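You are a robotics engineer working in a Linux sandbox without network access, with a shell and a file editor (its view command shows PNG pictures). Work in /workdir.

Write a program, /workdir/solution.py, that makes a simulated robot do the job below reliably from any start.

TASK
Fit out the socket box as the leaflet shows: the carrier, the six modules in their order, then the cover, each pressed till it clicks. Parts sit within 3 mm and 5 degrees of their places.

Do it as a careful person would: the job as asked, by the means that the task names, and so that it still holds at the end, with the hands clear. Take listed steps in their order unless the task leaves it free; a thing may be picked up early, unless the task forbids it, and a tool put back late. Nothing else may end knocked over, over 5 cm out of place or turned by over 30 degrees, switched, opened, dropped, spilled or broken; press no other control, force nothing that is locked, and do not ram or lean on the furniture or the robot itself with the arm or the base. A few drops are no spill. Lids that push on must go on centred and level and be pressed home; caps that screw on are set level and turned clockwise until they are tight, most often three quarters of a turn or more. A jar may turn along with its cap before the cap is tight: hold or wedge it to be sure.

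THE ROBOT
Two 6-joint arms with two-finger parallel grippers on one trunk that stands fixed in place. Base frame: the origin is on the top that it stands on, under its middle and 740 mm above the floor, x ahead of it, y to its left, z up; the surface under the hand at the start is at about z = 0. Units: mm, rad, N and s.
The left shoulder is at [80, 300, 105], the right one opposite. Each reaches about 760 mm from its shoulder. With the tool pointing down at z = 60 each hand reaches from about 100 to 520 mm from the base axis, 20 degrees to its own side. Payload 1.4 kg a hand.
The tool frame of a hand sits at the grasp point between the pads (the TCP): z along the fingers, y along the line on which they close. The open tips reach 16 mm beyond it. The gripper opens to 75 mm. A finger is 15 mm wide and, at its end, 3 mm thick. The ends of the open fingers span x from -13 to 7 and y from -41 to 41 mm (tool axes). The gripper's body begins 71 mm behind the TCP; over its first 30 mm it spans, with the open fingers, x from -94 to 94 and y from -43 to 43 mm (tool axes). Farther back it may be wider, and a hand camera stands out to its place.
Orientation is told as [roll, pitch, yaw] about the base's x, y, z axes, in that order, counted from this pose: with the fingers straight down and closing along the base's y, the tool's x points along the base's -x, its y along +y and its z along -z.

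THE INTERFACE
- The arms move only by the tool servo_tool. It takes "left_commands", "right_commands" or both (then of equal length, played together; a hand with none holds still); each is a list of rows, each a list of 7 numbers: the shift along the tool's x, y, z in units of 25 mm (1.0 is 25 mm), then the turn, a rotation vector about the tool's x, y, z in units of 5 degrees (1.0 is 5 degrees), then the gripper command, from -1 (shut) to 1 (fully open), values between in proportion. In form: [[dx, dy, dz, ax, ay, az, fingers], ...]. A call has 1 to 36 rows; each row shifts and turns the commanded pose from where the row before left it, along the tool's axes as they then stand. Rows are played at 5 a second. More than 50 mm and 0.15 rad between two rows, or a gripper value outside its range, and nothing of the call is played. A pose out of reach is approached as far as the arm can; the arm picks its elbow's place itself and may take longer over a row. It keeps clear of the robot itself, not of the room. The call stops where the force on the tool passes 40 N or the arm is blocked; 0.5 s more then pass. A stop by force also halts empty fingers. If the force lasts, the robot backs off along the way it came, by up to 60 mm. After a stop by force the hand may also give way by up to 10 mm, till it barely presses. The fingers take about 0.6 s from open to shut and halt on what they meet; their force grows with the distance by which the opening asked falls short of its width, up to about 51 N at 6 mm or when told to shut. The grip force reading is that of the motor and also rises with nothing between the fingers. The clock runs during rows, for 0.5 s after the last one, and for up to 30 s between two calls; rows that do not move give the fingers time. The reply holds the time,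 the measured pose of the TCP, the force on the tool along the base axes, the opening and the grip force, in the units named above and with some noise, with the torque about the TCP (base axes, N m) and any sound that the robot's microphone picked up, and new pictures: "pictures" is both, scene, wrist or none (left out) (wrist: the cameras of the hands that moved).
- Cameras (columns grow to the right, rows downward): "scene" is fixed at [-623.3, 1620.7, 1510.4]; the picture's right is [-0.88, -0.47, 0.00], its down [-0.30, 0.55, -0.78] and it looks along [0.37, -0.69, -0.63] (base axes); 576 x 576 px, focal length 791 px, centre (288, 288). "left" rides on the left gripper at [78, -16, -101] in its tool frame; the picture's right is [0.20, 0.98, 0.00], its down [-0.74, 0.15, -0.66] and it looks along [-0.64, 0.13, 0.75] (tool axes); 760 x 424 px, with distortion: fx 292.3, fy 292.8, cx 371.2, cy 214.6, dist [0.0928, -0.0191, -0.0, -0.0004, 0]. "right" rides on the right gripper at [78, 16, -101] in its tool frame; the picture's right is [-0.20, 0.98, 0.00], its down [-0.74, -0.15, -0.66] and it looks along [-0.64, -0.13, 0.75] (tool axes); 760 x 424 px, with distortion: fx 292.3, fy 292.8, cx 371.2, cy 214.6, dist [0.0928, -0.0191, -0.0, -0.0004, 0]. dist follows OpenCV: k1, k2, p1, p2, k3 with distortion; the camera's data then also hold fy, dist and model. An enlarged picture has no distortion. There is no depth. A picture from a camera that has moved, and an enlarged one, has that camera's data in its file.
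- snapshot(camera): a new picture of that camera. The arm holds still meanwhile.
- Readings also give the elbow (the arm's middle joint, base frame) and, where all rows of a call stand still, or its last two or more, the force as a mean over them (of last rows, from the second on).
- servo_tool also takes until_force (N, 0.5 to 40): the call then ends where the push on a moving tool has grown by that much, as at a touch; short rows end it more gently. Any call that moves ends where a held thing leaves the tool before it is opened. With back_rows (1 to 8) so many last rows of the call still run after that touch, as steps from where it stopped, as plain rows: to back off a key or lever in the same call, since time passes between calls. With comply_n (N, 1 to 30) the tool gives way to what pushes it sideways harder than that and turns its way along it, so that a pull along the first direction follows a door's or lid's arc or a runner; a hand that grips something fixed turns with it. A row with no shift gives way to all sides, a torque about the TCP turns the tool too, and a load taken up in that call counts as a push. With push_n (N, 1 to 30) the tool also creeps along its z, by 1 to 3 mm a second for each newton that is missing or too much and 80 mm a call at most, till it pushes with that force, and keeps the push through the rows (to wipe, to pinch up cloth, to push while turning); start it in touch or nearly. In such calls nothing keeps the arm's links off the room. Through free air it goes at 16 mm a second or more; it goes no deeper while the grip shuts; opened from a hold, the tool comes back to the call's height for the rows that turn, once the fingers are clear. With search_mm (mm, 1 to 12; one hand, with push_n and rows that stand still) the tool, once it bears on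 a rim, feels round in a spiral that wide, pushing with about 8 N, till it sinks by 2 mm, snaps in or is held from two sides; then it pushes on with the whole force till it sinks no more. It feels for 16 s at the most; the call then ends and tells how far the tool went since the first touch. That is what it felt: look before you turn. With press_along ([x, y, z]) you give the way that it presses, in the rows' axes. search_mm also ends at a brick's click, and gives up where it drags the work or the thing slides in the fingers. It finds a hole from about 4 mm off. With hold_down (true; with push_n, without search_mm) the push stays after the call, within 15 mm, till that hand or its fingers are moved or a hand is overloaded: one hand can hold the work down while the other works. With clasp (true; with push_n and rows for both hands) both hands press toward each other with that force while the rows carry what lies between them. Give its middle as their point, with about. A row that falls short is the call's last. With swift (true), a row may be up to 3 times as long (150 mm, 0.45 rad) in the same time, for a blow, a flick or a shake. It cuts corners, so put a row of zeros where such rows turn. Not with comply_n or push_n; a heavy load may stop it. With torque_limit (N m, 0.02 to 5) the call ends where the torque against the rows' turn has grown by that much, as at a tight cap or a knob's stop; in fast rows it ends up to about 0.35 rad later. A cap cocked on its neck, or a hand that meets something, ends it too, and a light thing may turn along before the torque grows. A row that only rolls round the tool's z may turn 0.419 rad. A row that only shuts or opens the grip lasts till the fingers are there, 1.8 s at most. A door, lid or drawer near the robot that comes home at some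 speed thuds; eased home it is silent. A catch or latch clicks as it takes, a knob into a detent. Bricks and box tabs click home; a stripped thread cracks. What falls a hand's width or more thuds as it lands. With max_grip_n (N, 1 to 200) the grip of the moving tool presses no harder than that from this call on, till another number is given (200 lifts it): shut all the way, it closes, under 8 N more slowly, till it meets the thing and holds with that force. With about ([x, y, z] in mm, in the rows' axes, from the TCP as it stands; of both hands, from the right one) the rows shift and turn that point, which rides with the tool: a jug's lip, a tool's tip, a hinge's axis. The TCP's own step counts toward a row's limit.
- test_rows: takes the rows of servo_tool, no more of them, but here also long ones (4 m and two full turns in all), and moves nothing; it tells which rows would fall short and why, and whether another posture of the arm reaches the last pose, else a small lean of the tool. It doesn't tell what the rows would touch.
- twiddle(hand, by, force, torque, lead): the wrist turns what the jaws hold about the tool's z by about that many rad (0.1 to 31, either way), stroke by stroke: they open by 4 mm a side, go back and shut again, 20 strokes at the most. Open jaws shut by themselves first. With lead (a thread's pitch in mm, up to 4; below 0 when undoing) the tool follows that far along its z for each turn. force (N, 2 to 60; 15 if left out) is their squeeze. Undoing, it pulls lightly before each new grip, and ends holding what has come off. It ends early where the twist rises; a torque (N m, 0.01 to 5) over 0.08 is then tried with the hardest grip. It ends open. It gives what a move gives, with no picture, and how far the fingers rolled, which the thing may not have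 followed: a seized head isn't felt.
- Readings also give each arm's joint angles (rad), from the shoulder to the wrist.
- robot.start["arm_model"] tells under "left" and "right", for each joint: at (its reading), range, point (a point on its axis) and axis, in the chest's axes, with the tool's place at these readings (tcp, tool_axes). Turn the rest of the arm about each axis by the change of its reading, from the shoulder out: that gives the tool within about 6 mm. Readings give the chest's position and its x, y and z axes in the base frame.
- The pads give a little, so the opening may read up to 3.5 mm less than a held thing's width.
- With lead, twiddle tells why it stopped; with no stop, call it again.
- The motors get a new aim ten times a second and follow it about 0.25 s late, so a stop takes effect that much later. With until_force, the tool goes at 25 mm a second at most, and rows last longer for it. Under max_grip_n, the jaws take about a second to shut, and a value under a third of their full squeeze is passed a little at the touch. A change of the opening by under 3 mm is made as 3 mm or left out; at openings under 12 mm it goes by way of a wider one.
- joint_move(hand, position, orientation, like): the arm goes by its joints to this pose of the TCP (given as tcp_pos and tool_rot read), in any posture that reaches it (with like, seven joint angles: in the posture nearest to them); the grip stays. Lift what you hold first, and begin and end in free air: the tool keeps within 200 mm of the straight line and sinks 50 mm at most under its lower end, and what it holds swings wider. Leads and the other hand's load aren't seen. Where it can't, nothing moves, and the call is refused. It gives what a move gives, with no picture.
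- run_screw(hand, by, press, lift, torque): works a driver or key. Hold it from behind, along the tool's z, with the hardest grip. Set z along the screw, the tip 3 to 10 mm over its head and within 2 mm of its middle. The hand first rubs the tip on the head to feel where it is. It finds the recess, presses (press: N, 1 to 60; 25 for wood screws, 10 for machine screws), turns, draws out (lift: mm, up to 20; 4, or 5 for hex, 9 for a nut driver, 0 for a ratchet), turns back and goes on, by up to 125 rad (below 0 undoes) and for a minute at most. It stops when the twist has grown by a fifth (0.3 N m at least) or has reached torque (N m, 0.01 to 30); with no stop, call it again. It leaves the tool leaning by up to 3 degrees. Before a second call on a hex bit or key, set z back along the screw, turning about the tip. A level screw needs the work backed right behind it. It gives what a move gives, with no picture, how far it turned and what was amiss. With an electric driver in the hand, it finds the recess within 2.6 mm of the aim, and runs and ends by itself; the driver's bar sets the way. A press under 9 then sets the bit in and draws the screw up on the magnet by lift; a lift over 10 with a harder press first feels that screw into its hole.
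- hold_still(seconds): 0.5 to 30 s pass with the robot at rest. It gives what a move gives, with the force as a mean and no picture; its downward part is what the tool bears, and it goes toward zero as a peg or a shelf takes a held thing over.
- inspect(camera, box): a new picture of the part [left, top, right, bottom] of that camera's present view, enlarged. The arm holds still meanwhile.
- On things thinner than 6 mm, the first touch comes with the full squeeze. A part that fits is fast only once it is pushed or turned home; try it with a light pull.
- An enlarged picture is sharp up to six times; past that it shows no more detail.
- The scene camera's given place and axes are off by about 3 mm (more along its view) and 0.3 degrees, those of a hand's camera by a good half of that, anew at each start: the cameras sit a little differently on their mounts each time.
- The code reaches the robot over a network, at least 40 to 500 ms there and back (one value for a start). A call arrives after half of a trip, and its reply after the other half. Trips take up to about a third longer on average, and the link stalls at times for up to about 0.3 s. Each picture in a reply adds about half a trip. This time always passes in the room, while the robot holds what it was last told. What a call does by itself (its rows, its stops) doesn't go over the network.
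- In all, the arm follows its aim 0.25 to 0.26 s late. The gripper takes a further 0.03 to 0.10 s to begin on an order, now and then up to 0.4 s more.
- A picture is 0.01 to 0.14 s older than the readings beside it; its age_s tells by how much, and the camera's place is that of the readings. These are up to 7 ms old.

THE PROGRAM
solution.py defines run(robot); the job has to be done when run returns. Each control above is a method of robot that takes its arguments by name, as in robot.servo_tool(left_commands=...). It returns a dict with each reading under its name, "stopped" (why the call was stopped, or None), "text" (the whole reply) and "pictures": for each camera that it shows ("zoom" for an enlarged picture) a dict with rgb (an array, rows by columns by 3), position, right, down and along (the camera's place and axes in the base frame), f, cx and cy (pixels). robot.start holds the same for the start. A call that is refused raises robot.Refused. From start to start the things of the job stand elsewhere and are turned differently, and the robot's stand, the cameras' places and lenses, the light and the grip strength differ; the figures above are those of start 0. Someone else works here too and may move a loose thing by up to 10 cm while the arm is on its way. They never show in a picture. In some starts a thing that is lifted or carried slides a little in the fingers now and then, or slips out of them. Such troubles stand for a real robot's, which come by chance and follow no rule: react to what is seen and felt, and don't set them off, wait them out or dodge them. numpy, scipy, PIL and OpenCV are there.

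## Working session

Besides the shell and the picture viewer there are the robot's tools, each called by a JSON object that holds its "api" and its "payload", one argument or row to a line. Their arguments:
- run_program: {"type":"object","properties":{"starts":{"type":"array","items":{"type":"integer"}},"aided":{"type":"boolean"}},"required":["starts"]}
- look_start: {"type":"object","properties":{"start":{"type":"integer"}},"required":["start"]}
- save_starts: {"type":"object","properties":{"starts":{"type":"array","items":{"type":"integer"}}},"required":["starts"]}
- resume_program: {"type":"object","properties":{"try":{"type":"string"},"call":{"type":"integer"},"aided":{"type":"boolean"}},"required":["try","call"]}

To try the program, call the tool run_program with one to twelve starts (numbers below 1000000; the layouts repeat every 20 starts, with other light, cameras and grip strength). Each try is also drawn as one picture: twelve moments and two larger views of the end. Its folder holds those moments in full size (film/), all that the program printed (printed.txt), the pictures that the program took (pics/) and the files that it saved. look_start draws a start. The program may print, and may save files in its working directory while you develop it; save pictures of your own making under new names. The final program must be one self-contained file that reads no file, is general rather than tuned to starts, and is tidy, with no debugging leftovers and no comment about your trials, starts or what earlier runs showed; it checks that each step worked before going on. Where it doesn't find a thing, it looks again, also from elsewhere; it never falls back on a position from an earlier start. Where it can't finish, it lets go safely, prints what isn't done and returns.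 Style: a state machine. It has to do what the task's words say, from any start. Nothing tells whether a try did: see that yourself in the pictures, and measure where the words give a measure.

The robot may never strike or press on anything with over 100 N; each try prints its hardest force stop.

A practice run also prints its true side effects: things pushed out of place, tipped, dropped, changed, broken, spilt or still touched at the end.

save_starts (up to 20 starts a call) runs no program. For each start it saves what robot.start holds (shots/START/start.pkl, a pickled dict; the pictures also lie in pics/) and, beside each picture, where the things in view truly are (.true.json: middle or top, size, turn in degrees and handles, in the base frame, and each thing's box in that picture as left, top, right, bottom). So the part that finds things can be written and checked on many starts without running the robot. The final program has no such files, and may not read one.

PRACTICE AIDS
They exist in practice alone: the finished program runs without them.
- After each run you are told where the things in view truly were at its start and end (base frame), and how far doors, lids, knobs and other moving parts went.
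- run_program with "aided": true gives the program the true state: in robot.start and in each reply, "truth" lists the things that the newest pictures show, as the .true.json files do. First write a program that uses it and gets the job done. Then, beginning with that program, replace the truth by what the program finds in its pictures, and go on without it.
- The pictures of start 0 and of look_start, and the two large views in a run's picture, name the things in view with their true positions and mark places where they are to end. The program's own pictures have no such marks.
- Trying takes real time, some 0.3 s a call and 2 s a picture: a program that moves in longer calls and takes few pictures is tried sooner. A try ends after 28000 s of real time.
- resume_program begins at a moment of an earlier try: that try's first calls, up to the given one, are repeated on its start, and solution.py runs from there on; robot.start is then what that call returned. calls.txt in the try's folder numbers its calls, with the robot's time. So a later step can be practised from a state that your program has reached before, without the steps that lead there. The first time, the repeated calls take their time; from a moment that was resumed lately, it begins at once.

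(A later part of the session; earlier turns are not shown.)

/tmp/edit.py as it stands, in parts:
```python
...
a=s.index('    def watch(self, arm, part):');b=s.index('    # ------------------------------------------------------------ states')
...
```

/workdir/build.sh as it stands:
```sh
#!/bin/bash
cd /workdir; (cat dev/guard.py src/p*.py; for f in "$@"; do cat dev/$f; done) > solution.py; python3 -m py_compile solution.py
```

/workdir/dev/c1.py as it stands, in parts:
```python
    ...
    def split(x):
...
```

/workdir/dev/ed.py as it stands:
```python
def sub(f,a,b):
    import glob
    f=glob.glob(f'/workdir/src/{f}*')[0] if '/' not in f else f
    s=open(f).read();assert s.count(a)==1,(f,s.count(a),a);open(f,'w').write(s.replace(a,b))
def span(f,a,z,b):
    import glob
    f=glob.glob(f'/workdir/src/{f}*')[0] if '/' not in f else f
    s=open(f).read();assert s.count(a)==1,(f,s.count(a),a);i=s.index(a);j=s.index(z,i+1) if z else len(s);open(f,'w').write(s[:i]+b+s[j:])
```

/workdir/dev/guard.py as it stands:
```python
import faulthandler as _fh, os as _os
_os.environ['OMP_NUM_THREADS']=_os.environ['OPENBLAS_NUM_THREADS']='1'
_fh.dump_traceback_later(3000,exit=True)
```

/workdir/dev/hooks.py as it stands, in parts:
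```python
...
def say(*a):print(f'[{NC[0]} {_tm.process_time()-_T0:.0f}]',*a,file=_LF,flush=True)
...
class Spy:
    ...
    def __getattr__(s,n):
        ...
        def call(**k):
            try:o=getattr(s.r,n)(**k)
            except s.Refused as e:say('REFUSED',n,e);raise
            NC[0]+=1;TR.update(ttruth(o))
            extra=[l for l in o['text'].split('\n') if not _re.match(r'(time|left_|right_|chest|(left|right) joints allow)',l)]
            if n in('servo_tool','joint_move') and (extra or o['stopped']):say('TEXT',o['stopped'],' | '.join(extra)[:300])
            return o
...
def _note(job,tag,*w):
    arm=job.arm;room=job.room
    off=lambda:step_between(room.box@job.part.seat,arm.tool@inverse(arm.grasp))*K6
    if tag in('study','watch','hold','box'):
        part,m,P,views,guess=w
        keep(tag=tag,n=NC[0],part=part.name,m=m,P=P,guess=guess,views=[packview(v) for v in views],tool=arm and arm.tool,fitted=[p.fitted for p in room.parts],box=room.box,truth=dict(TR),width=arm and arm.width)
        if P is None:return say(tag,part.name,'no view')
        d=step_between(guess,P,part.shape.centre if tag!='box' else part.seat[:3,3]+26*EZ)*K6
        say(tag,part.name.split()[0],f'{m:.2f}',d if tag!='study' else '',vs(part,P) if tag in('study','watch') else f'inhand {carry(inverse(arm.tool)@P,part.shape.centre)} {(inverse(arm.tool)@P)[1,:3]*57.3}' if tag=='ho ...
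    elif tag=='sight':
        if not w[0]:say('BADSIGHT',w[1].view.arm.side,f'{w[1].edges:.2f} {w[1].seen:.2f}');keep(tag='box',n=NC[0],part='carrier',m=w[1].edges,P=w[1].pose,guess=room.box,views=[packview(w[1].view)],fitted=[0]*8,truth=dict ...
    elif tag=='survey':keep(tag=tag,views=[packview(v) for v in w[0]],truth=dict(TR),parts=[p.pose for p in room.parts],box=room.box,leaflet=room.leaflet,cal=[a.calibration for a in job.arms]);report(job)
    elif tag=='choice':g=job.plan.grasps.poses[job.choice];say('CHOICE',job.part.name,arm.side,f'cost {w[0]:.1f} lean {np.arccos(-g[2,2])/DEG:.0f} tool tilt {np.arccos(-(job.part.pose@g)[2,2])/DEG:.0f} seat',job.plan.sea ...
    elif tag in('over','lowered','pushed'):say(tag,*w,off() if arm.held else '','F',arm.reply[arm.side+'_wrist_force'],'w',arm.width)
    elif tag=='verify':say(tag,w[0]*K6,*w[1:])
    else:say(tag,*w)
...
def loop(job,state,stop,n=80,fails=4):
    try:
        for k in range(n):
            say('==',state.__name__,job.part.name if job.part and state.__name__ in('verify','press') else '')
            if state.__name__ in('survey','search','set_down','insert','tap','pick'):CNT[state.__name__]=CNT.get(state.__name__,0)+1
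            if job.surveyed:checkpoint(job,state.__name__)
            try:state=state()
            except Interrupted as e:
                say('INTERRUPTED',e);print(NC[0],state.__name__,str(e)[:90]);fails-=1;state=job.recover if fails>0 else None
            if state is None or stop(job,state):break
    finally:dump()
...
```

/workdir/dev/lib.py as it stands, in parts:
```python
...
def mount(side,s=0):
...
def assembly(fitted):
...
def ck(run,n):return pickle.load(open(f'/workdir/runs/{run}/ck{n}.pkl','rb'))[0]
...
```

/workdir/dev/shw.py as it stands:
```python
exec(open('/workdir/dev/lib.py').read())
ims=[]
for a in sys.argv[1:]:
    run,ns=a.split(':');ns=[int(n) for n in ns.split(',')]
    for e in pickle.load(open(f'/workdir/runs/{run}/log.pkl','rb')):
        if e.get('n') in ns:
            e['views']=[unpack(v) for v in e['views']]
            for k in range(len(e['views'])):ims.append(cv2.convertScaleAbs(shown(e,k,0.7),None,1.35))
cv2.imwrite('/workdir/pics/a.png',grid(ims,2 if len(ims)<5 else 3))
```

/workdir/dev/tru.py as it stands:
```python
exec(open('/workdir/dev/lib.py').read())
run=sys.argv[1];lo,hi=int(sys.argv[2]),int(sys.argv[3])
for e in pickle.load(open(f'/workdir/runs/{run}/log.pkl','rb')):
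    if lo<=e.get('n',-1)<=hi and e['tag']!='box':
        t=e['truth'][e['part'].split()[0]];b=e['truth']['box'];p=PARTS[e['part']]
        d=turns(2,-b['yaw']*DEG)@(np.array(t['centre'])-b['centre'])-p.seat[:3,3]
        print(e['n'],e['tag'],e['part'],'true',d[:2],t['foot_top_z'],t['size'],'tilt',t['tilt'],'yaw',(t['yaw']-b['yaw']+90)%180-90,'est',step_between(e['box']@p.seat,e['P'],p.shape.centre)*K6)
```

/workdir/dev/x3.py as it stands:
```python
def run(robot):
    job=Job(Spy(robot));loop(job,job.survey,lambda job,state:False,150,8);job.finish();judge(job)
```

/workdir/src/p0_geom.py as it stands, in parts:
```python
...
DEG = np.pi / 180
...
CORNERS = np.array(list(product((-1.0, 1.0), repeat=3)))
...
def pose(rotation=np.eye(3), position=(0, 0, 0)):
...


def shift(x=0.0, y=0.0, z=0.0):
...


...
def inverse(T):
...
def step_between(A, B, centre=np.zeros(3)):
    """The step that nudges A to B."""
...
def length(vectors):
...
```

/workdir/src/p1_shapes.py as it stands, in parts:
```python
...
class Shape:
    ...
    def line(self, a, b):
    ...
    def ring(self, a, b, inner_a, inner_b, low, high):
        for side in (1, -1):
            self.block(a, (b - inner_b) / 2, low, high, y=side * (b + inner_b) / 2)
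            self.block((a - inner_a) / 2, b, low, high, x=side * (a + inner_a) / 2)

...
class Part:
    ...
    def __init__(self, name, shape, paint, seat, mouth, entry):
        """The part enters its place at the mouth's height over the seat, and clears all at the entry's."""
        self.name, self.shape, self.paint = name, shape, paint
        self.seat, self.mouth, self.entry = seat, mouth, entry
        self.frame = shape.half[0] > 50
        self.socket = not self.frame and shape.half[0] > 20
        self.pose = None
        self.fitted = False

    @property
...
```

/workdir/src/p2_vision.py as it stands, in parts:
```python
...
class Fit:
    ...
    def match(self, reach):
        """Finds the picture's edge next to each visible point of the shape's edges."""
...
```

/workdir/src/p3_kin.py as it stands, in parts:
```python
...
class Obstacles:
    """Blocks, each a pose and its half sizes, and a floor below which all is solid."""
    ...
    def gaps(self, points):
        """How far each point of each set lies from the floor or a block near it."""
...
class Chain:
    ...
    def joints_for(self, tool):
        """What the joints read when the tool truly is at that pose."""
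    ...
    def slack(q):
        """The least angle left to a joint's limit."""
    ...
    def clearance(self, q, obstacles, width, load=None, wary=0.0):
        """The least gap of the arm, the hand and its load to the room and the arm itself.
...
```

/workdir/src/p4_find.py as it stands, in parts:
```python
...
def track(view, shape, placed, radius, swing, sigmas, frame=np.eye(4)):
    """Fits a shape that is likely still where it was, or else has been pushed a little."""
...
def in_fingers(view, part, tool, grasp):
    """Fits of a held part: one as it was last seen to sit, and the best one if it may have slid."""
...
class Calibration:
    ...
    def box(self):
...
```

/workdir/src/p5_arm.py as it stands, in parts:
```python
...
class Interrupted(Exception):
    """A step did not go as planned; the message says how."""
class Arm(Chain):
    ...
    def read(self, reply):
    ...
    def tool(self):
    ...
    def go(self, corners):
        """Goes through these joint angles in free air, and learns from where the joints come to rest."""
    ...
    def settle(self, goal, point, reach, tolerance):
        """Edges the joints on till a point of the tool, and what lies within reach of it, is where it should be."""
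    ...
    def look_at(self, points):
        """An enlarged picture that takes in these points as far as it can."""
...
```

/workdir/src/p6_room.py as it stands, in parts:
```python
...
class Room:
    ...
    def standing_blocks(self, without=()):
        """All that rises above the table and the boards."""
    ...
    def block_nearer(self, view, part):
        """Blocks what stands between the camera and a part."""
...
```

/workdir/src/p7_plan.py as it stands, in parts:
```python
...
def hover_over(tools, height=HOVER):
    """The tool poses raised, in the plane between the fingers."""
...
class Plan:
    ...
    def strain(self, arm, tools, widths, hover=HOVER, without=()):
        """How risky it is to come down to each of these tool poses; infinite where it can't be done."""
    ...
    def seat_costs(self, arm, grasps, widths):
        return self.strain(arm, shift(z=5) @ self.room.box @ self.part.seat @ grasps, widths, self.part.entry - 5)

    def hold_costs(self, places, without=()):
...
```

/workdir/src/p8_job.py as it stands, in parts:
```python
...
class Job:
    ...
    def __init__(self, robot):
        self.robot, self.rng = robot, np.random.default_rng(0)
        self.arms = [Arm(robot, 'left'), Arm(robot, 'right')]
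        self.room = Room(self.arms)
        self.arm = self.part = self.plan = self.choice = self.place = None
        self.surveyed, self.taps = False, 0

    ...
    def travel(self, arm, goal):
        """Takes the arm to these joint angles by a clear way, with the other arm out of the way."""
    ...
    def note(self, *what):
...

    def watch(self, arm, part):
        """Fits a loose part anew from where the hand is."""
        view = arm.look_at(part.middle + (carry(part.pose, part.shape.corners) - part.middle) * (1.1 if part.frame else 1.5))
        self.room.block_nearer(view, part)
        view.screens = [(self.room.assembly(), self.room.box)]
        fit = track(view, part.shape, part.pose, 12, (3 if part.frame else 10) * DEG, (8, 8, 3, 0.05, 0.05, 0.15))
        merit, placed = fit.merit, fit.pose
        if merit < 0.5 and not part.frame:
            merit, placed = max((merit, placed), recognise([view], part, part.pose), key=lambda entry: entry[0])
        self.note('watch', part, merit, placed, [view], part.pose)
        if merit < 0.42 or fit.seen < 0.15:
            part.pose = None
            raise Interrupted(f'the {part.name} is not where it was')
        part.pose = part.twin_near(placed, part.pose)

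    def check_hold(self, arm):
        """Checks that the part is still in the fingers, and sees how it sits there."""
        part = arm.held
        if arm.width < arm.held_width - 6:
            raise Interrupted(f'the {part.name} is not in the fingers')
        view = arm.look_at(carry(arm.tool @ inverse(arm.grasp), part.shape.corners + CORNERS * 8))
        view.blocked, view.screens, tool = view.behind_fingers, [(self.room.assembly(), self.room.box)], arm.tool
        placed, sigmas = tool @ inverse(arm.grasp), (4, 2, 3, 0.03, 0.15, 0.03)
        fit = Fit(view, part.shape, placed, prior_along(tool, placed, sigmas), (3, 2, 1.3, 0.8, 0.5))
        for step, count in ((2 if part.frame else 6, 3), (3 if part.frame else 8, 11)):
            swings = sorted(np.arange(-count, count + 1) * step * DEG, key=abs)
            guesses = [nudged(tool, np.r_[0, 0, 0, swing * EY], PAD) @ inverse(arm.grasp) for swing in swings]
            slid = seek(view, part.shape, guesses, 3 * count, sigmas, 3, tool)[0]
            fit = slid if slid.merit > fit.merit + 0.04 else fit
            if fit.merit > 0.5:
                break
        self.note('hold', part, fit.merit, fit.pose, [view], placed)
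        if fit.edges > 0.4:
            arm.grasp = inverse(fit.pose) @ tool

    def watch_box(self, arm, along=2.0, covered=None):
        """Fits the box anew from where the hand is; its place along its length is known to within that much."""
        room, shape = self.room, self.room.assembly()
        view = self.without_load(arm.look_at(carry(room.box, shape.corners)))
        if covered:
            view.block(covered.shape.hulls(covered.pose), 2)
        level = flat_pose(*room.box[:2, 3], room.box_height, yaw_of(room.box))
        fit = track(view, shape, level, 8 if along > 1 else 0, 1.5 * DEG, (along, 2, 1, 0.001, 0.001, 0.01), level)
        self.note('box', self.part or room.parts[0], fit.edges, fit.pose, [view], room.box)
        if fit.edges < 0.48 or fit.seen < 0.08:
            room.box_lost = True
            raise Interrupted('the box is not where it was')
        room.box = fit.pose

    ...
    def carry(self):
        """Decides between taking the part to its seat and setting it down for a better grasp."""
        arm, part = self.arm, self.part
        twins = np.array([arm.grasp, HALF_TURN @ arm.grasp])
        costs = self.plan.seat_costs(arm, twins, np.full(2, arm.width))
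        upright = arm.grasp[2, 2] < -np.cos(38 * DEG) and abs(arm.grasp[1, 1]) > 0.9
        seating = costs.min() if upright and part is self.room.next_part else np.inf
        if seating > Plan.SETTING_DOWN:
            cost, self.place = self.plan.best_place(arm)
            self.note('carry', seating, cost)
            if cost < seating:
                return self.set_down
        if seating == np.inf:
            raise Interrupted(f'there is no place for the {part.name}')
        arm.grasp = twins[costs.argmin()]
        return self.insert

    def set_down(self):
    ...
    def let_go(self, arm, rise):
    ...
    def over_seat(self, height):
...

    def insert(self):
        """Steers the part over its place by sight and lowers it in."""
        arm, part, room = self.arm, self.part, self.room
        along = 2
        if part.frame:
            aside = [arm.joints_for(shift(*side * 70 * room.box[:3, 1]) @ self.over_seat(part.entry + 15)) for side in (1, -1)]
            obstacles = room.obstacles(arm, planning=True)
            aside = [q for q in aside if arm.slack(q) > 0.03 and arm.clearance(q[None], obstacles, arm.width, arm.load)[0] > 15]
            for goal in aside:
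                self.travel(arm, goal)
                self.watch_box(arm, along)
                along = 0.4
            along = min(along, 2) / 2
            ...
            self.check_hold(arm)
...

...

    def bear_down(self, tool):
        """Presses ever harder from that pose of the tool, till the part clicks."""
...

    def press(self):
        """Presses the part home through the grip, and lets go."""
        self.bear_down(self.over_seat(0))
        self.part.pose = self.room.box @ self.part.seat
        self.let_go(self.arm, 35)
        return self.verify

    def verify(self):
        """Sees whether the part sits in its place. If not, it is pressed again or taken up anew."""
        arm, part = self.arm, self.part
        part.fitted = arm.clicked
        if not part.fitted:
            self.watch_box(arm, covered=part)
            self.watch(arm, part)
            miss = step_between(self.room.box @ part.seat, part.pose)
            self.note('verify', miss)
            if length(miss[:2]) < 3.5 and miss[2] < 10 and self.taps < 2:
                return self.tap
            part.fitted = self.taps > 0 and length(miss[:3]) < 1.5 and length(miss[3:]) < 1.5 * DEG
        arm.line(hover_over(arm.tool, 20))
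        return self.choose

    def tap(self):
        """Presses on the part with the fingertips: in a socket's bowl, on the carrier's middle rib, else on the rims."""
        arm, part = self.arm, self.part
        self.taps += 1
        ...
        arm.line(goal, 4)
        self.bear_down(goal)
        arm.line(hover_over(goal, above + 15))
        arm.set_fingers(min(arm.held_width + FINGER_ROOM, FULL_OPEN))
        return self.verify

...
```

View /workdir/pics/a.png

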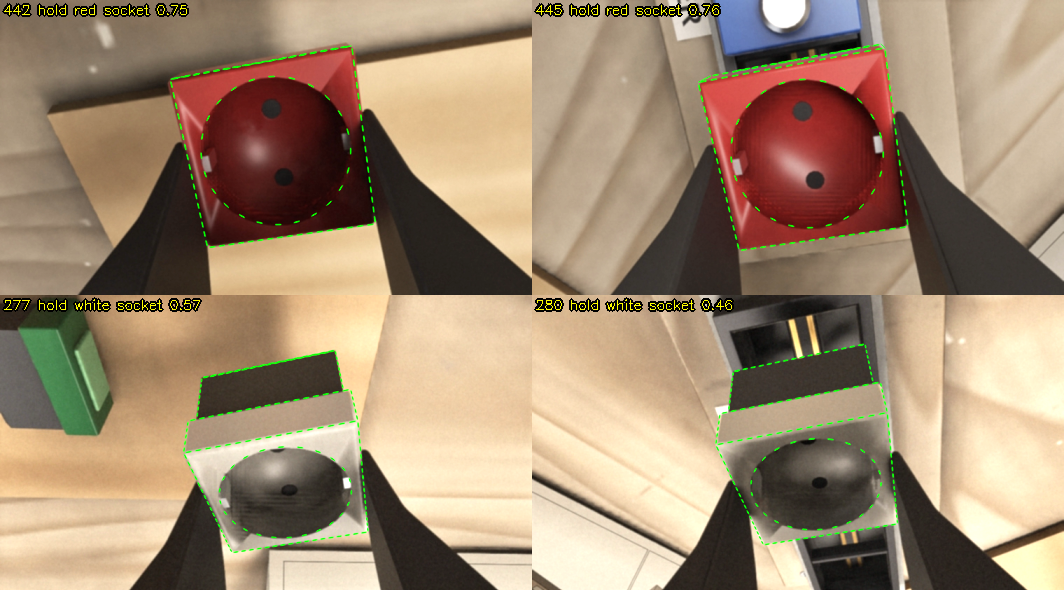

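```bash
cd /workdir && cat > /tmp/e.py <<'EOF'
exec(open('/workdir/dev/ed.py').read())
span('p8','    def check_hold(self, arm):','    def watch_box(','''    def check_hold(self, arm, doubt=0.0):
        """Checks that the part is still in the fingers, and sees how it sits there.

        Against a cluttered ground, a new fit has to beat the old one by the doubt.
        """
        part = arm.held
        if arm.width < arm.held_width - 6:
            raise Interrupted(f'the {part.name} is not in the fingers')
        view = arm.look_at(carry(arm.tool @ inverse(arm.grasp), part.shape.corners + CORNERS * 8))
        view.blocked, view.screens = view.behind_fingers, [(self.room.assembly(), self.room.box)]
        steady, fit = in_fingers(view, part, arm.tool, arm.grasp)
        self.note('hold', part, fit.merit, fit.pose, [view], steady.pose, steady.merit)
        if fit.edges > 0.4 and fit.merit > steady.merit * (1 + doubt) - 0.02:
            arm.grasp = inverse(fit.pose) @ arm.tool

''')
sub('p8','fit.edges < 0.48 or','fit.edges < 0.4 or')
sub('p8','        return self.insert\n','        return self.approach\n')
span('p8','    def insert(self):','    def bear_down(','''    def side_stops(self):
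        """Joint angles on either side of the box from which the part shows against the plainest ground, the better first."""
        arm, part, room, stops = self.arm, self.part, self.room, []
        obstacles, clutter = room.obstacles(arm, planning=True), Obstacles(room.standing_blocks(), -1000)
        for side in (1, -1):
            offsets = np.array(list(product((0, -50, 50), side * np.array([70, 90, 115]), (15, 45))))
            tools = pose(position=offsets @ room.box[:3, :3].T) @ self.over_seat(part.entry)
            joints = arm.joints_for(tools)
            fine = np.nonzero(arm.slack(joints) > 0.03)[0]
            fine = fine[arm.clearance(joints[fine], obstacles, arm.width, arm.load) > 15]
            if len(fine):
                behind = np.linspace(arm.mount[:3, 3], carry(inverse(arm.grasp), part.shape.corners), 6) @ np.eye(3)
                behind = (behind[1:] + behind[-1] - behind[0]).reshape(-1, 3)
                plain = np.minimum(clutter.gaps(carry(tools[fine], behind)), 10).mean(1)
                merits = 20 * plain * (not part.frame) - length(offsets[fine])
                stops.append((merits.max(), joints[fine[merits.argmax()]]))
        return [joints for _, joints in sorted(stops, key=lambda stop: -stop[0])]

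    def approach(self):
        """From beside the box, sees where its ends are and how the part sits in the fingers."""
        arm, part = self.arm, self.part
        stops = self.side_stops()[:2 if part.frame else 1]
        for k, goal in enumerate(stops):
            self.travel(arm, goal)
            self.watch_box(arm, 0.4 if k else 2)
        self.check_hold(arm)
        self.along = 0.2 if part.frame and stops else 2
        return self.steer

    def steer(self):
        """Brings the part just over its place, till a look shows it lined up."""
        arm, part = self.arm, self.part
        self.travel(arm, arm.joints_for(self.over_seat(part.entry)))
        for k, height in enumerate([part.entry - 3] + [part.mouth + 2.5] * 7):
            self.watch_box(arm, self.along)
            if k < 3:
                self.check_hold(arm, 0.1 if part.frame else 0.35)
            foot = part.shape.corners[::2]
            miss = carry(inverse(self.over_seat(height) @ inverse(arm.grasp)) @ arm.tool @ inverse(arm.grasp), foot) - foot
            self.note('over', np.abs(miss).max(0))
            if k > 1 and np.abs(miss[:, :2]).max() < 0.6 + 0.05 * k and abs(miss[:, 2].mean()) < 2.5:
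                break
            goal = self.over_seat(height)
            if length(step_between(arm.tool, goal)[:3]) > 2.5:
                arm.line(goal, 6)
            arm.settle(goal, carry(inverse(arm.grasp), np.zeros(3)), part.shape.half[0], 0.7 if k else 1.5)
        return self.lower

    def lower(self):
        """Lowers the part into its place; where it stays too high, it is lifted for another try."""
        arm, part = self.arm, self.part
        arm.clicked, self.taps = False, 0
        arm.line(self.over_seat(0), 4)
        self.note('lowered', arm.clicked)
        if not arm.clicked and self.height_over_seat() > part.snug + min(part.jams, 4):
            self.withdraw()
        return self.press

    def withdraw(self):
        self.part.jams += 1
        self.arm.line(hover_over(self.arm.tool, self.part.entry - self.height_over_seat()), 6)
        raise Interrupted(f'the {self.part.name} did not go in')

    def height_over_seat(self):
        return step_between(self.room.box @ self.part.seat, self.arm.tool @ inverse(self.arm.grasp))[2]

''')
span('p8','    def press(self):','    def tap(self):','''    def press(self):
        """Presses the part home through the grip, and lets go."""
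        self.bear_down(self.over_seat(0))
        self.note('lowered', self.arm.clicked)
        if not self.arm.clicked and self.height_over_seat() > 5:
            self.withdraw()
        self.part.pose = self.room.box @ self.part.seat
        self.let_go(self.arm, 35)
        return self.verify

    def verify(self):
        """A part that has clicked is fitted. Any other is looked at, and pressed again or taken up anew."""
        arm, part = self.arm, self.part
        part.fitted = arm.clicked
        if not part.fitted:
            self.watch_box(arm, covered=part)
            self.watch(arm, part, range(0, int(part.mouth), 4))
            miss = step_between(self.room.box @ part.seat, part.pose)
            self.note('verify', miss)
            if length(miss[:2]) < 3.5 and miss[2] < 10 and length(miss[3:]) < 5 * DEG and self.taps < 2:
                return self.tap
        arm.line(hover_over(arm.tool, 20))
        return self.choose

''')
sub('p8','''        self.bear_down(goal)
        arm.line(hover_over(goal, above + 15))
''','''        self.bear_down(goal)
        part.pose = self.room.box @ part.seat
        arm.line(hover_over(goal, above + 15))
''')
span('p8','    def watch(self, arm, part):','        if merit < 0.5 and not part.frame:','''    def watch(self, arm, part, rises=(0,)):
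        """Fits a loose part anew from where the hand is; it may lie higher than thought by one of the rises."""
        view = arm.look_at(part.middle + (carry(part.pose, part.shape.corners) - part.middle) * (1.1 if part.frame else 1.5))
        self.room.block_nearer(view, part)
        view.screens = [(self.room.assembly(), self.room.box)]
        fit = max((track(view, part.shape, shift(z=rise) @ part.pose, 12, (3 if part.frame else 10) * DEG, (8, 8, 3, 0.05, 0.05, 0.15))
                   for rise in rises), key=lambda fit: fit.merit)
        merit, placed = fit.merit, fit.pose
''')
sub('p8',"self.surveyed, self.taps = False, 0","self.surveyed, self.taps, self.along = False, 0, 2")
sub('p1','''        self.pose = None
        self.fitted = False
''','''        self.snug = 4.0 if self.frame else 6.0 if self.socket else 10.5
        self.pose, self.fitted, self.jams = None, False, 0
''')
sub('p7','''        return self.strain(arm, shift(z=5) @ self.room.box @ self.part.seat @ grasps, widths, self.part.entry - 5)
''','''        """The cost of seating the part with each grasp; one that hides a module's foot from the camera is dear."""
        hidden = np.maximum(grasps[:, 2, 0] - 0.09, 0) * (not self.part.frame)
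        tools = shift(z=5) @ self.room.box @ self.part.seat @ grasps
        return self.strain(arm, tools, widths, self.part.entry - 5) + (hidden / 0.12) ** 2
''')
sub('/workdir/dev/hooks.py',"part,m,P,views,guess=w\n","part,m,P,views,guess=w[:5]\n")
sub('/workdir/dev/hooks.py',"say(tag,part.name.split()[0],f'{m:.2f}',d","say(tag,part.name.split()[0],f'{m:.2f}',*[f'{x:.2f}' for x in w[5:]],d")
sub('/workdir/dev/hooks.py',"'set_down','insert','tap'","'set_down','approach','tap'")
sub('/workdir/dev/hooks.py',"if not _re.match(r'(time|left_|","if not _re.match(r'(stops so far|time|left_|")
sub('/workdir/dev/x3.py',"150,8","200,10")
sub('p8',"behind = np.linspace(arm.mount[:3, 3], carry(inverse(arm.grasp), part.shape.corners), 6) @ np.eye(3)\n                behind = (behind[1:] + behind[-1] - behind[0]).reshape(-1, 3)\n                ","")
sub('p8',"        for side in (1, -1):\n            offsets = np.array(list(product((0, -50","        corners = carry(inverse(arm.grasp), part.shape.corners)\n        behind = np.linspace(corners, 2 * corners - arm.mount[:3, 3], 6).reshape(-1, 3)\n        for side in (1, -1):\n            offsets = np.array(list(product((0, -50")
EOF
python3 /tmp/e.py && sed -n '/def side_stops/,/def approach/p' src/p8*; ./build.sh hooks.py x3.py; python3 -c "
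import numpy as np
from itertools import product
print(np.array(list(product((-1.0, 1.0), repeat=3)))[::2])"
```

```text
    def side_stops(self):
        """Joint angles on either side of the box from which the part shows against the plainest ground, the better first."""
        arm, part, room, stops = self.arm, self.part, self.room, []
        obstacles, clutter = room.obstacles(arm, planning=True), Obstacles(room.standing_blocks(), -1000)
        corners = carry(inverse(arm.grasp), part.shape.corners)
        behind = np.linspace(corners, 2 * corners - arm.mount[:3, 3], 6).reshape(-1, 3)
        for side in (1, -1):
            offsets = np.array(list(product((0, -50, 50), side * np.array([70, 90, 115]), (15, 45))))
            tools = pose(position=offsets @ room.box[:3, :3].T) @ self.over_seat(part.entry)
            joints = arm.joints_for(tools)
            fine = np.nonzero(arm.slack(joints) > 0.03)[0]
            fine = fine[arm.clearance(joints[fine], obstacles, arm.width, arm.load) > 15]
            if len(fine):
                plain = np.minimum(clutter.gaps(carry(tools[fine], behind)), 10).mean(1)
                merits = 20 * plain * (not part.frame) - length(offsets[fine])
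                stops.append((merits.max(), joints[fine[merits.argmax()]]))
        return [joints for _, joints in sorted(stops, key=lambda stop: -stop[0])]

    def approach(self):
[[-1. -1. -1.]
 [-1.  1. -1.]
 [ 1. -1. -1.]
 [ 1.  1. -1.]]
```

{"api": "run_program", "payload": {
  "starts": [4,8,9,10],
  "aided": true
}}

```text
start 4: the program ran to its end; ended at 1252 s after 780 calls; force stops 0; side effects: none; picture: runs/020_start4/film.png
truly, at the start (base frame, mm): socket box middle [315.0, 17.0, 29.0], turned 60.0 degrees; carrier frame middle [248.0, 306.0, 16.0], turned -112.0 degrees; white power socket middle [390.0, -208.0, 28.0], turned -18.0 degrees; black rocker module middle [219.0, -382.0, 16.0], turned -180.0 degrees; yellow charger module middle [280.0, -340.0, 28.0], turned -90.0 degrees; green pilot light middle [347.0, -289.0, 20.0], turned -87.0 degrees; red power socket middle [254.0, -286.0, 28.0], turned -18.0 degrees; cover frame middle [424.0, 391.0, 19.0], turned 75.0 degrees; socket cover board middle [332.0, 327.0, 5.0], turned -95.0 degrees; socket module board middle [330.0, -270.0, 5.0], turned -90.0 degrees; socket strip leaflet middle [576.0, 11.0, 133.0], turned -90.0 degrees
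truly, at the end (base frame, mm): socket box middle [315.0, 17.0, 29.0], turned 60.0 degrees; carrier frame middle [315.0, 17.0, 59.0], turned -120.0 degrees; white power socket middle [280.0, -44.0, 61.0], turned -120.0 degrees; black rocker module middle [297.0, -14.0, 62.0], turned -120.0 degrees; yellow charger module middle [309.0, 7.0, 61.0], turned -120.0 degrees; green pilot light middle [321.0, 27.0, 62.0], turned -120.0 degrees; blue dimmer module middle [332.0, 47.0, 64.0], turned -120.0 degrees; red power socket middle [350.0, 77.0, 61.0], turned -121.0 degrees; cover frame middle [315.0, 17.0, 68.0], turned 60.0 degrees; socket cover board middle [332.0, 327.0, 5.0], turned -95.0 degrees; socket module board middle [330.0, -270.0, 5.0], turned -90.0 degrees
261 pick stopped in row 6 (right hand): the held thing left the tool; the commanded pose is now the
527 lower the green pilot light did not go in
All parts are fitted.
JUDGE ok 11111111 states {'survey': 1, 'pick': 15, 'approach': 9, 'search': 2, 'set_down': 6}

start 8: the program ran to its end; ended at 1199 s after 786 calls; force stops 0; side effects: none; picture: runs/020_start8/film.png
truly, at the start (base frame, mm): socket box middle [296.0, -37.0, 29.0], turned -132.0 degrees; carrier frame middle [246.0, 291.0, 16.0], turned 75.0 degrees; white power socket middle [201.0, -428.0, 24.0], turned 175.0 degrees; black rocker module middle [327.0, -380.0, 20.0], turned 11.0 degrees; yellow charger module middle [395.0, -267.0, 20.0], turned -125.0 degrees; green pilot light middle [258.0, -255.0, 20.0], turned -50.0 degrees; blue dimmer module middle [404.0, -375.0, 20.0], turned 88.0 degrees; red power socket middle [264.0, -353.0, 28.0], turned -167.0 degrees; cover frame middle [381.0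, 298.0, 19.0], turned -92.0 degrees; socket cover board middle [329.0, 300.0, 5.0], turned -92.0 degrees; socket module board middle [322.0, -323.0, 5.0], turned -91.0 degrees; socket strip leaflet middle [574.0, -99.0, 133.0], turned -85.0 degrees
truly, at the end (base frame, mm): socket box middle [296.0, -37.0, 29.0], turned -132.0 degrees; carrier frame middle [296.0, -37.0, 59.0], turned -132.0 degrees; white power socket middle [342.0, 15.0, 61.0], turned 48.0 degrees; black rocker module middle [319.0, -11.0, 62.0], turned 48.0 degrees; yellow charger module middle [303.0, -28.0, 61.0], turned 48.0 degrees; green pilot light middle [288.0, -46.0, 62.0], turned 48.0 degrees; blue dimmer module middle [272.0, -63.0, 64.0], turned 48.0 degrees; red power socket middle [249.0, -89.0, 61.0], turned 48.0 degrees; cover frame middle [296.0, -37.0, 68.0], turned 48.0 degrees; socket module board middle [322.0, -323.0, 5.0], turned -91.0 degrees; socket cover board middle [329.0, 300.0, 5.0], turned -92.0 degrees
All parts are fitted.
JUDGE ok 11111111 states {'survey': 1, 'pick': 16, 'approach': 8, 'set_down': 8}

start 9: the program ran to its end; ended at 1813 s after 1043 calls; force stops 0; side effects: none; picture: runs/020_start9/film.png
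truly, at the start (base frame, mm): socket box middle [293.0, 83.0, 29.0], turned -93.0 degrees; carrier frame middle [161.0, 301.0, 13.0], turned -91.0 degrees; white power socket middle [365.0, -318.0, 28.0], turned 166.0 degrees; black rocker module middle [271.0, -116.0, 20.0], turned 102.0 degrees; yellow charger module middle [380.0, -192.0, 20.0], turned 37.0 degrees; green pilot light middle [269.0, -213.0, 20.0], turned 85.0 degrees; blue dimmer module middle [180.0, -108.0, 17.0], turned 177.0 degrees; red power socket middle [190.0, -186.0, 28.0], turned 178.0 degrees; cover frame middle [394.0, 423.0, 18.0], turned -23.0 degrees; socket module board middle [286.0, -212.0, 5.0], turned -93.0 degrees; socket cover board middle [275.0, 377.0, 5.0], turned -92.0 degrees; socket strip leaflet middle [525.0, 77.0, 133.0], turned -92.0 degrees
truly, at the end (base frame, mm): socket box middle [294.0, 83.0, 29.0], turned -93.0 degrees; carrier frame middle [294.0, 83.0, 59.0], turned -93.0 degrees; white power socket middle [297.0, 153.0, 61.0], turned -93.0 degrees; black rocker module middle [296.0, 118.0, 62.0], turned 87.0 degrees; yellow charger module middle [295.0, 94.0, 61.0], turned 87.0 degrees; green pilot light middle [293.0, 71.0, 62.0], turned 87.0 degrees; blue dimmer module middle [292.0, 47.0, 64.0], turned 87.0 degrees; red power socket middle [290.0, 13.0, 61.0], turned 87.0 degrees; cover frame middle [294.0, 83.0, 68.0], turned -93.0 degrees; socket cover board middle [275.0, 377.0, 5.0], turned -92.0 degrees; socket module board middle [286.0, -212.0, 5.0], turned -93.0 degrees
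162 lower the carrier did not go in
489 approach the arm fell short
812 lower the blue dimmer did not go in
All parts are fitted.
JUDGE ok 11111111 states {'survey': 1, 'pick': 21, 'approach': 11, 'set_down': 12}

start 10: the program ran to its end; ended at 1160 s after 695 calls; force stops 0; side effects: none; picture: runs/020_start10/film.png
truly, at the start (base frame, mm): socket box middle [304.0, -31.0, 29.0], turned -8.0 degrees; carrier frame middle [228.0, 200.0, 16.0], turned -177.0 degrees; white power socket middle [226.0, -247.0, 28.0], turned -75.0 degrees; black rocker module middle [312.0, -377.0, 20.0], turned -143.0 degrees; yellow charger module middle [268.0, -436.0, 20.0], turned -13.0 degrees; green pilot light middle [436.0, -337.0, 17.0], turned 2.0 degrees; blue dimmer module middle [346.0, -287.0, 20.0], turned 78.0 degrees; red power socket middle [213.0, -333.0, 25.0], turned -78.0 degrees; cover frame middle [344.0, 401.0, 19.0], turned -98.0 degrees; socket cover board middle [321.0, 309.0, 5.0], turned -83.0 degrees; socket module board middle [326.0, -321.0, 5.0], turned -85.0 degrees; socket strip leaflet middle [564.0, -80.0, 133.0], turned -90.0 degrees
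truly, at the end (base frame, mm): socket box middle [304.0, -31.0, 29.0], turned -8.0 degrees; carrier frame middle [304.0, -31.0, 59.0], turned 172.0 degrees; white power socket middle [234.0, -21.0, 61.0], turned 172.0 degrees; black rocker module middle [269.0, -26.0, 62.0], turned 171.0 degrees; yellow charger module middle [292.0, -30.0, 61.0], turned 172.0 degrees; green pilot light middle [315.0, -33.0, 62.0], turned 172.0 degrees; blue dimmer module middle [338.0, -37.0, 64.0], turned 172.0 degrees; red power socket middle [373.0, -42.0, 61.0], turned -8.0 degrees; cover frame middle [304.0, -31.0, 68.0], turned 172.0 degrees; socket module board middle [326.0, -321.0, 5.0], turned -85.0 degrees; socket cover board middle [321.0, 309.0, 5.0], turned -83.0 degrees
129 pick stopped in row 6 (left hand): the held thing left the tool; the commanded pose is now the 
All parts are fitted.
JUDGE ok 11111111 states {'survey': 1, 'pick': 17, 'search': 1, 'approach': 8, 'set_down': 8}
```

```bash
cd /workdir && cat > dev/ctx.sh <<'EOF'
#!/bin/bash
# ctx.sh RUN lo hi
awk -v lo=$2 -v hi=$3 '{n=substr($1,2)+0} n>=lo && n<=hi' /workdir/runs/$1/log.txt | sed 's/  */ /g; s/^\[\([0-9]*\) [0-9]*\]/\1/; s/\[ /[/g' | cut -c1-${4:-170}
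EOF
chmod +x dev/ctx.sh; dev/ctx.sh 020_start4 500 528; python3 dev/tru.py 020_start4 505 528| cut -c1-200; echo; dev/ctx.sh 020_start9 140 163; python3 dev/tru.py 020_start9 145 163| cut -c1-200; echo;  dev/ctx.sh 020_start9 484 492; echo; dev/ctx.sh 020_start9 785 813;python3 dev/tru.py 020_start9 790 813| cut -c1-200
```

```text
501 down [-0.7 -0.2 0.4]
502 grip 44.1 44.5
504 hold green 0.71 0.60 [0.2 0. -0. -0.1 -2.1 -0.4] inhand [3.9 -0.1 24.2] [-0.1 57.3 0.1]
504 == carry 
504 == approach 
506 box green 0.67 [-1. -0.8 -1.6 -0.1 0.1 -0.1] 
507 hold green 0.80 0.80 [0.2 -0. -0.2 -0.1 0.2 -0. ] inhand [3.8 -0.1 24.5] [-0.2 57.3 0.2]
507 == steer 
509 box green 0.66 [0.3 0.3 0.5 0. -0.1 0.1] 
510 hold green 0.77 0.78 [-0.2 0. 0.2 0.2 0.2 0.1] inhand [3.9 -0. 24.3] [-0.1 57.3 0. ]
510 over [0.4 0.2 4.1] [0.3 0.2 46.9 -0.4 0.1 0.2] F [-2.6, -3.7, -2.1] w 44.1
516 box green 0.68 [0.1 -1.8 1.5 -0. -0. -0.2] 
517 hold green 0.76 0.77 [-0.6 0.1 0.2 0.3 2.4 0.2] inhand [4.3 0. 24.2] [0. 57.3 -0.2]
517 over [1.6 2. 16.7] [1.5 2. 43.6 0.2 -0.5 0.2] F [-0.6, -0.1, -2.7] w 44.1
521 box green 0.63 [-0. -1.2 -0.3 0. -0. -0.1] 
522 hold green 0.74 0.74 [-0.6 0.1 0.2 0.2 2.5 0.3] inhand [4.3 0. 24.2] [0.1 57.3 -0.1]
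522 over [0.6 1.6 0.1] [0.5 1.6 27.1 -0.1 -0. 0.1] F [0.9, -0.5, -3.7] w 44.1
525 box green 0.64 [-0.2 0.4 -1.1 0. 0. 0. ] 
525 over [0.3 0.3 2. ] [-0.3 0.3 28.8 -0.3 0.1 0. ] F [-1.4, -1.0, -0.7] w 44.1
525 == lower 
526 lowered False [0.4 -0.1 13.9 -0.2 -1.2 0.1] F [3.6, 4.9, 7.6] w 44.1
527 INTERRUPTED the green pilot light did not go in
527 == recover 
527 == choose 
527 == carry 
527 == approach 
507 hold green pilot light true [-50.27 -67.27] [105.0, 146.0] [22.0, 45.0, 40.0] tilt 0 yaw 0.0 est [-49.4  -68.4   62.94  -0.28   0.07  -0.19]
510 hold green pilot light true [-0.59  0.67] [89.0, 129.0] [22.0, 45.0, 40.0] tilt 0 yaw 0.0 est [ 0.16  0.37 47.12 -0.22  0.28  0.23]
517 hold green pilot light true [1.14 1.67] [86.0, 126.0] [22.0, 45.0, 40.0] tilt 1 yaw 0.0 est [ 0.78  2.02 43.77  0.5   1.95  0.38]
522 hold green pilot light true [0.28 1.17] [69.0, 109.0] [22.0, 45.0, 40.0] tilt 0 yaw 0.0 est [-0.03  1.66 27.29  0.19  2.42  0.4 ]

141 box carrier 0.73 [-0.1 1.4 1. 0.1 0. 0.2] 
142 hold carrier 0.77 0.77 [-0. -0.2 -0.6 -0.3 0.6 -0.3] inhand [45.6 1. 36.3] [-0.2 -57.3 -0.4]
142 over [1.8 1.6 1.8] [-1.7 1.1 26.4 0.1 0.7 -0.3] F [-5.6, 0.3, -2.4] w 51.1
144 box carrier 0.74 [-0.1 0.4 -0.6 0. -0. 0.1] 
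145 hold carrier 0.77 0.76 [-0. -0.2 -0.6 -0.4 0.7 -0.3] inhand [45.6 1. 36.3] [-0.2 -57.3 -0.4]
145 over [1. 1.5 19.6] [-0.8 1. 27.6 0. 0.3 -0.3] F [2.9, -0.2, 0.7] w 51.1
155 box carrier 0.76 [0.1 -1.1 0.1 0. -0. -0.3] 
156 hold carrier 0.74 0.74 [-0. -0.1 -0.3 -0.3 0.3 -0.2] inhand [45.7 0.9 36. ] [-0.3 -57.3 -0.4]
156 over [0.7 1.5 1.4] [-0.6 1.2 7.4 0.1 0.2 0.2] F [-1.9, -0.1, -3.0] w 51.1
158 box carrier 0.76 [0.1 -0.3 0.2 -0. 0. -0. ] 
158 over [1. 0.5 1.5] [-0.9 0.2 7.4 -0.2 0.2 0.2] F [-1.4, 0.1, -3.5] w 51.1
160 box carrier 0.76 [0.1 0.1 -0.1 0. -0. -0.1] 
160 over [0.6 0.3 0.8] [-0.6 0.2 8. -0.1 0.2 0. ] F [-1.1, 0.9, -3.8] w 51.1
160 == lower 
161 lowered False [0.5 1.2 5.1 0.2 -0.3 0.2] F [0.5, 1.1, 5.8] w 51.1
162 INTERRUPTED the carrier did not go in
162 == recover 
163 == choose 
163 == carry 
163 == approach 
145 hold carrier true [-0.05  1.  ] [74.0, 96.0] [197.0, 52.0, 14.0] tilt 3 yaw -1.0 est [-0.85  0.76 26.97 -0.35  0.94 -0.58]
156 hold carrier true [-0.05  1.  ] [54.0, 75.0] [197.0, 52.0, 14.0] tilt 2 yaw 0.0 est [-0.59  1.03  7.16 -0.25  0.52 -0.03]

485 down [-0.6 0.3 1.1]
486 grip 44.0 44.5
488 hold yellow 0.80 0.36 [0.8 -1.8 1.5 -0.3 -1. 0.2] inhand [7.1 1.5 23. ] [-0.3 -57.3 -0.1]
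488 == carry 
488 == approach 
489 INTERRUPTED the arm fell short
489 == recover 
489 == choose 
489 == carry 
489 == approach 
492 box yellow 0.65 [0.3 0.7 -1.2 0. 0. -0. ] 

785 box blue 0.60 [-0.3 0.3 -0.2 0. 0. -0.1] 
785 over [1.2 0.4 0.4] [-1.1 0.4 27.3 -0.3 -0.1 0.1] F [1.1, 2.1, 1.5] w 44.0
791 box blue 0.60 [0.3 0.3 0.8 -0. 0. -0.1] 
791 over [2.2 0.9 1.4] [-2.2 0.9 25.8 -0.3 -0.2 0.1] F [-0.7, -0.5, -0.7] w 44.0
803 box blue 0.61 [0.4 0.3 -0.1 -0. -0. -0.1] 
803 over [2.6 1.1 1. ] [-2.5 1.1 27.9 -0.3 -0.1 0.1] F [0.9, 1.6, 0.0] w 44.0
810 == lower 
811 lowered False [0.7 -0.8 12.7 0.2 0.6 0. ] F [3.8, 6.5, 7.4] w 44.0
812 INTERRUPTED the blue dimmer did not go in
812 == recover 
812 == choose 
812 == carry 
812 == approach 
```

```bash
cd /workdir && dev/ctx.sh 020_start9 735 786 | grep -v hold; grep -n "^ *48[7-9]\|^ *490" runs/020_start9/calls.txt | cut -c1-300; head -3 runs/020_start9/calls.txt | cut -c1-300; cat > /tmp/t.py <<'EOF'
exec(open('/workdir/dev/lib.py').read())
import glob
print(sorted(int(f.split('ck')[-1][:-4]) for f in glob.glob('/workdir/runs/020_start9/ck*')))
for n in(488,489,810):
    j=ck('020_start9',n);a=j.arm;print(n,a.side,a.q,a.aim,a.slack(a.q),a.tool[:3,3],a.lag);print(a.reply['text'][:1500] if n==489 else '')
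    if n==488:print(j.side_stops())
EOF
python3 /tmp/t.py
```

```text
736 == carry 
736 == approach 
738 box blue 0.63 [-1.2 -1.6 -1. 0. -0. 0.5] 
739 == steer 
741 box blue 0.63 [0.6 0.9 2.5 -0.1 0. -0. ] 
742 over [3.1 1.3 4.1] [-3.1 1.3 38.9 -0.1 -0.3 0. ] F [6.1, 8.0, 3.8] w 44.0
748 box blue 0.61 [0.1 0.2 -1.4 0. 0. 0. ] 
749 over [2.2 1. 19.2] [-2.2 1. 46.1 -0.2 -0.2 0.1] F [0.1, -0.7, 0.6] w 44.0
752 box blue 0.60 [0.5 0.5 1.3 -0. -0. -0.1] 
753 over [1.9 0.6 2.4] [-1.9 0.6 24.8 -0.2 -0.4 0.1] F [-0.6, -1.0, -3.5] w 44.0
767 box blue 0.60 [-0.7 -1. -0.3 0. -0. 0.1] 
767 over [2.5 2.3 0.6] [-2.4 2.3 27.4 -0.4 -0.2 -0.1] F [-3.3, -4.0, -3.7] w 44.0
776 box blue 0.62 [0.6 -0.5 -0.6 -0. -0. 0. ] 
776 over [2.1 1.1 1.1] [-2.1 1.1 28.1 0.1 0. 0. ] F [-0.6, -3.0, -0.3] w 44.0
785 box blue 0.60 [-0.3 0.3 -0.2 0. 0. -0.1] 
785 over [1.2 0.4 0.4] [-1.1 0.4 27.3 -0.3 -0.1 0.1] F [1.1, 2.1, 1.5] w 44.0
487:487 914.8 s servo_tool
488:488 915.1 s inspect
489:489 920.7 s servo_tool
490:490 921.8 s joint_move
1 1.0 s joint_move
2 5.0 s servo_tool
3 6.1 s joint_move
[118, 123, 134, 139, 160, 162, 163, 168, 181, 182, 187, 188, 201, 204, 263, 264, 269, 270, 283, 292, 304, 307, 371, 372, 377, 378, 394, 402, 420, 428, 446, 454, 468, 476, 488, 489, 493, 549, 550, 555, 556, 572, 580, 592, 600, 613, 621, 637, 645, 656, 659, 696, 697, 702, 703, 716, 725, 736, 739, 810, 812, 815, 871, 872, 877, 878, 889, 897, 909, 917, 928, 931, 971, 972, 978, 979, 993, 996, 1033, 1034, 1040, 1041]
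488 right [ 0.06 -0.08  0.45  0.85 -0.12  0.31] [ 0.06 -0.1   0.42  0.87 -0.12  0.31] 0.6866929336869276 [ 352.61 -289.95   93.57] [[ 0.    0.01  0.01  0.01  0.02  0.01]
 [-0.01 -0.02 -0.02 -0.01 -0.01 -0.01]]

[array([ 0.82,  0.7 , -0.92,  1.48,  0.24, -0.65]), array([ 1.21,  0.46, -0.54,  1.26,  0.11, -0.27])]
489 right [ 0.82  0.66 -0.86  1.44  0.24 -0.65] [ 0.82  0.66 -0.86  1.44  0.24 -0.65] 0.09416514866181691 [361.07  38.75 175.49] [[ 0.    0.01  0.01  0.01  0.02  0.01]
 [-0.01 -0.02 -0.02 -0.01 -0.01 -0.01]]
time: 920.7
left_tcp_pos: [151.0, 457.8, 196.9]
left_tool_rot: [-0.017, -0.187, 1.032]
left_wrist_force: [-0.3, 0.2, 0.0]
left_wrist_torque: [0.0, 0.02, 0.02]
left_gripper_width: 64.1
left_grasp_force: 0.0
left_joint angles: [-1.061, -0.297, 0.0, 1.77, 1.484, 1.548, -0.03]
left_elbow: [32.1, 250.2, 358.1]
right_tcp_pos: [359.3, 42.9, 179.6]
right_tool_rot: [-0.014, -0.403, 1.517]
right_wrist_force: [-6.6, -7.1, -6.5]
right_wrist_torque: [-0.01, -0.08, -0.08]
right_gripper_width: 44.0
right_grasp_force: 49.8
right_joint angles: [0.822, 0.663, 0.0, 0.71, 1.443, 1.328, -0.651]
right_elbow: [183.9, -166.0, 313.1]
right joints allow a turn about the tool's z of: [2.793, -1.396]
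chest position: [-0.0, 0.0, 105.0]
chest axes: [[1.0, 0.0, 0.0], [0.0, 1.0, 0.0], [0.0, 0.0, 1.0]]
810 right [ 1.    0.6  -0.52  1.32  0.09 -0.51] [ 1.    0.61 -0.51  1.31  0.1  -0.5 ] 0.21350130219249563 [293.87  45.49 115.28] [[ 0.    0.01  0.02  0.01  0.02  0.01]
 [-0.01 -0.02 -0.01 -0.01 -0.01 -0.01]]
```

```bash
cd /workdir && dev/ctx.sh 020_start9 123 141 | grep -v "=="; dev/ctx.sh 020_start9 163 188| grep -v "=="; python3 dev/tru.py 020_start9 130 188 | cut -c1-200;  python3 dev/shw.py 020_start9:134,156,160,139
```

```text
123 watch carrier 0.79 [-0.8 -0.5 6.4 -7. -0.9 -0.4] [-0.4 1.1 3.1] tilt 8/10 yaw -0
123 CHOICE carrier left cost 17.8 lean 20 tool tilt 18 seat inf
126 watch carrier 0.78 [0.7 -1.5 -1.3 -3.7 2.1 1.1] [1.2 1.8 2.1] tilt 11/10 yaw 1
129 watch carrier 0.75 [0.1 0.6 0.2 -0.9 0.4 -0.2] [0.6 1.9 2.2] tilt 12/10 yaw 0
131 down [0.3 -0.2 1.1]
132 grip 51.2 51.8
134 hold carrier 0.76 0.43 [-0.6 0.9 0. 0.5 0. 0.4] inhand [45.9 0.5 35. ] [0.5 57.3 -0.2]
136 box carrier 0.72 [0.2 -1.5 0.7 0.1 0. -0.2] 
138 box carrier 0.79 [0.4 -0.7 -1.6 -0.1 -0. 0.1] 
139 hold carrier 0.75 0.75 [0.2 -0.2 -0.7 0.1 0.1 0. ] inhand [45.8 0.8 35.7] [-0.5 -57.3 -0.1]
141 box carrier 0.73 [-0.1 1.4 1. 0.1 0. 0.2] 
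165 box carrier 0.69 [0.2 1.3 0.7 0. 0. 0.3] 
167 box carrier 0.80 [-0.3 -1.5 -1.1 -0.1 -0. -0.2] 
168 hold carrier 0.75 0.74 [0. -0.3 -0.5 -0.1 0.5 -0.2] inhand [45.6 1. 36.2] [-0.2 -57.3 -0.1]
170 box carrier 0.78 [-0.1 1.1 0.9 0.1 0. 0.2] 
171 hold carrier 0.76 0.77 [-0. 0. 0. -0.2 0.2 -0.1] inhand [45.6 1. 36.2] [-0.1 -57.3 -0.4]
171 over [2.5 1.3 1.2] [-2.4 -1.1 27.1 0. 0.6 -0.1] F [-5.2, -1.7, -2.5] w 51.1
174 box carrier 0.73 [-0.1 0.1 -0.4 -0. -0. -0. ] 
175 hold carrier 0.77 0.77 [-0. 0. -0.1 -0.4 0.2 -0.1] inhand [45.6 1. 36.3] [-0.1 -57.3 -0.5]
175 over [0.3 1.1 17.6] [-0.2 0.9 26. -0.1 0. -0.1] F [1.3, -0.2, 0.9] w 51.1
180 box carrier 0.75 [-0.1 -0. 0.5 -0. 0. -0. ] 
181 hold carrier 0.75 0.74 [0. 0. -0.1 -0.5 0.1 -0.1] inhand [45.6 1. 36.3] [-0.1 -57.3 -0.6]
181 over [0.7 0.6 1.7] [-0.7 0.6 7.2 0. 0.2 -0. ] F [-2.5, 1.5, -3.0] w 51.1
182 lowered False [1.2 0.1 3.8 0.2 -0.2 -0.2] F [-0.3, 1.2, 6.9] w 51.1
183 pushed 8 False [-1.1 0.7 2.1 0.2 0.2 -0.1] F [-3.7, 0.3, 13.9] w 51.1
184 TEXT None heard: snap
184 pushed 14 True [-1.7 -0.1 -2.7 0.1 0.4 -0.2] F [-3.3, 0.6, 16.8] w 51.1
185 lowered True [0.3 -0.4 -0.4 0.1 -0.4 -0.3] F [-1.5, 0.4, 0.7] w 51.1
188 CHOICE white socket right cost 1.9 lean 30 tool tilt 30 seat 0.30142545053287706
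134 hold carrier true [-216.31 -152.53] [41.0, 72.0] [197.0, 52.0, 14.0] tilt 10 yaw 1.0 est [-218.57 -153.07   -0.65   -2.63   18.23 -177.25]
139 hold carrier true [  0.3  -63.07] [92.0, 113.0] [197.0, 52.0, 14.0] tilt 2 yaw 0.0 est [  0.19 -63.3   45.26   1.03   0.15  -0.01]
142 hold carrier true [-1.05  0.95] [72.0, 95.0] [197.0, 52.0, 14.0] tilt 3 yaw -1.0 est [-1.6   0.87 25.78 -0.17  1.32 -0.56]
145 hold carrier true [-0.05  1.  ] [74.0, 96.0] [197.0, 52.0, 14.0] tilt 3 yaw -1.0 est [-0.85  0.76 26.97 -0.35  0.94 -0.58]
156 hold carrier true [-0.05  1.  ] [54.0, 75.0] [197.0, 52.0, 14.0] tilt 2 yaw 0.0 est [-0.59  1.03  7.16 -0.25  0.52 -0.03]
168 hold carrier true [ -0.44 -68.12] [91.0, 111.0] [197.0, 52.0, 14.0] tilt 2 yaw 0.0 est [ -0.54 -68.85  43.4    0.49   0.38  -0.11]
171 hold carrier true [-0.95 -1.05] [74.0, 95.0] [197.0, 52.0, 14.0] tilt 2 yaw 0.0 est [-2.36 -1.05 27.12 -0.18  0.78 -0.23]
175 hold carrier true [0.95 1.05] [74.0, 93.0] [197.0, 52.0, 14.0] tilt 2 yaw 0.0 est [-0.23  0.87 25.91 -0.47  0.23 -0.22]
181 hold carrier true [-0.05  1.  ] [55.0, 75.0] [197.0, 52.0, 14.0] tilt 2 yaw 0.0 est [-0.67  0.58  7.1  -0.45  0.24 -0.11]
```

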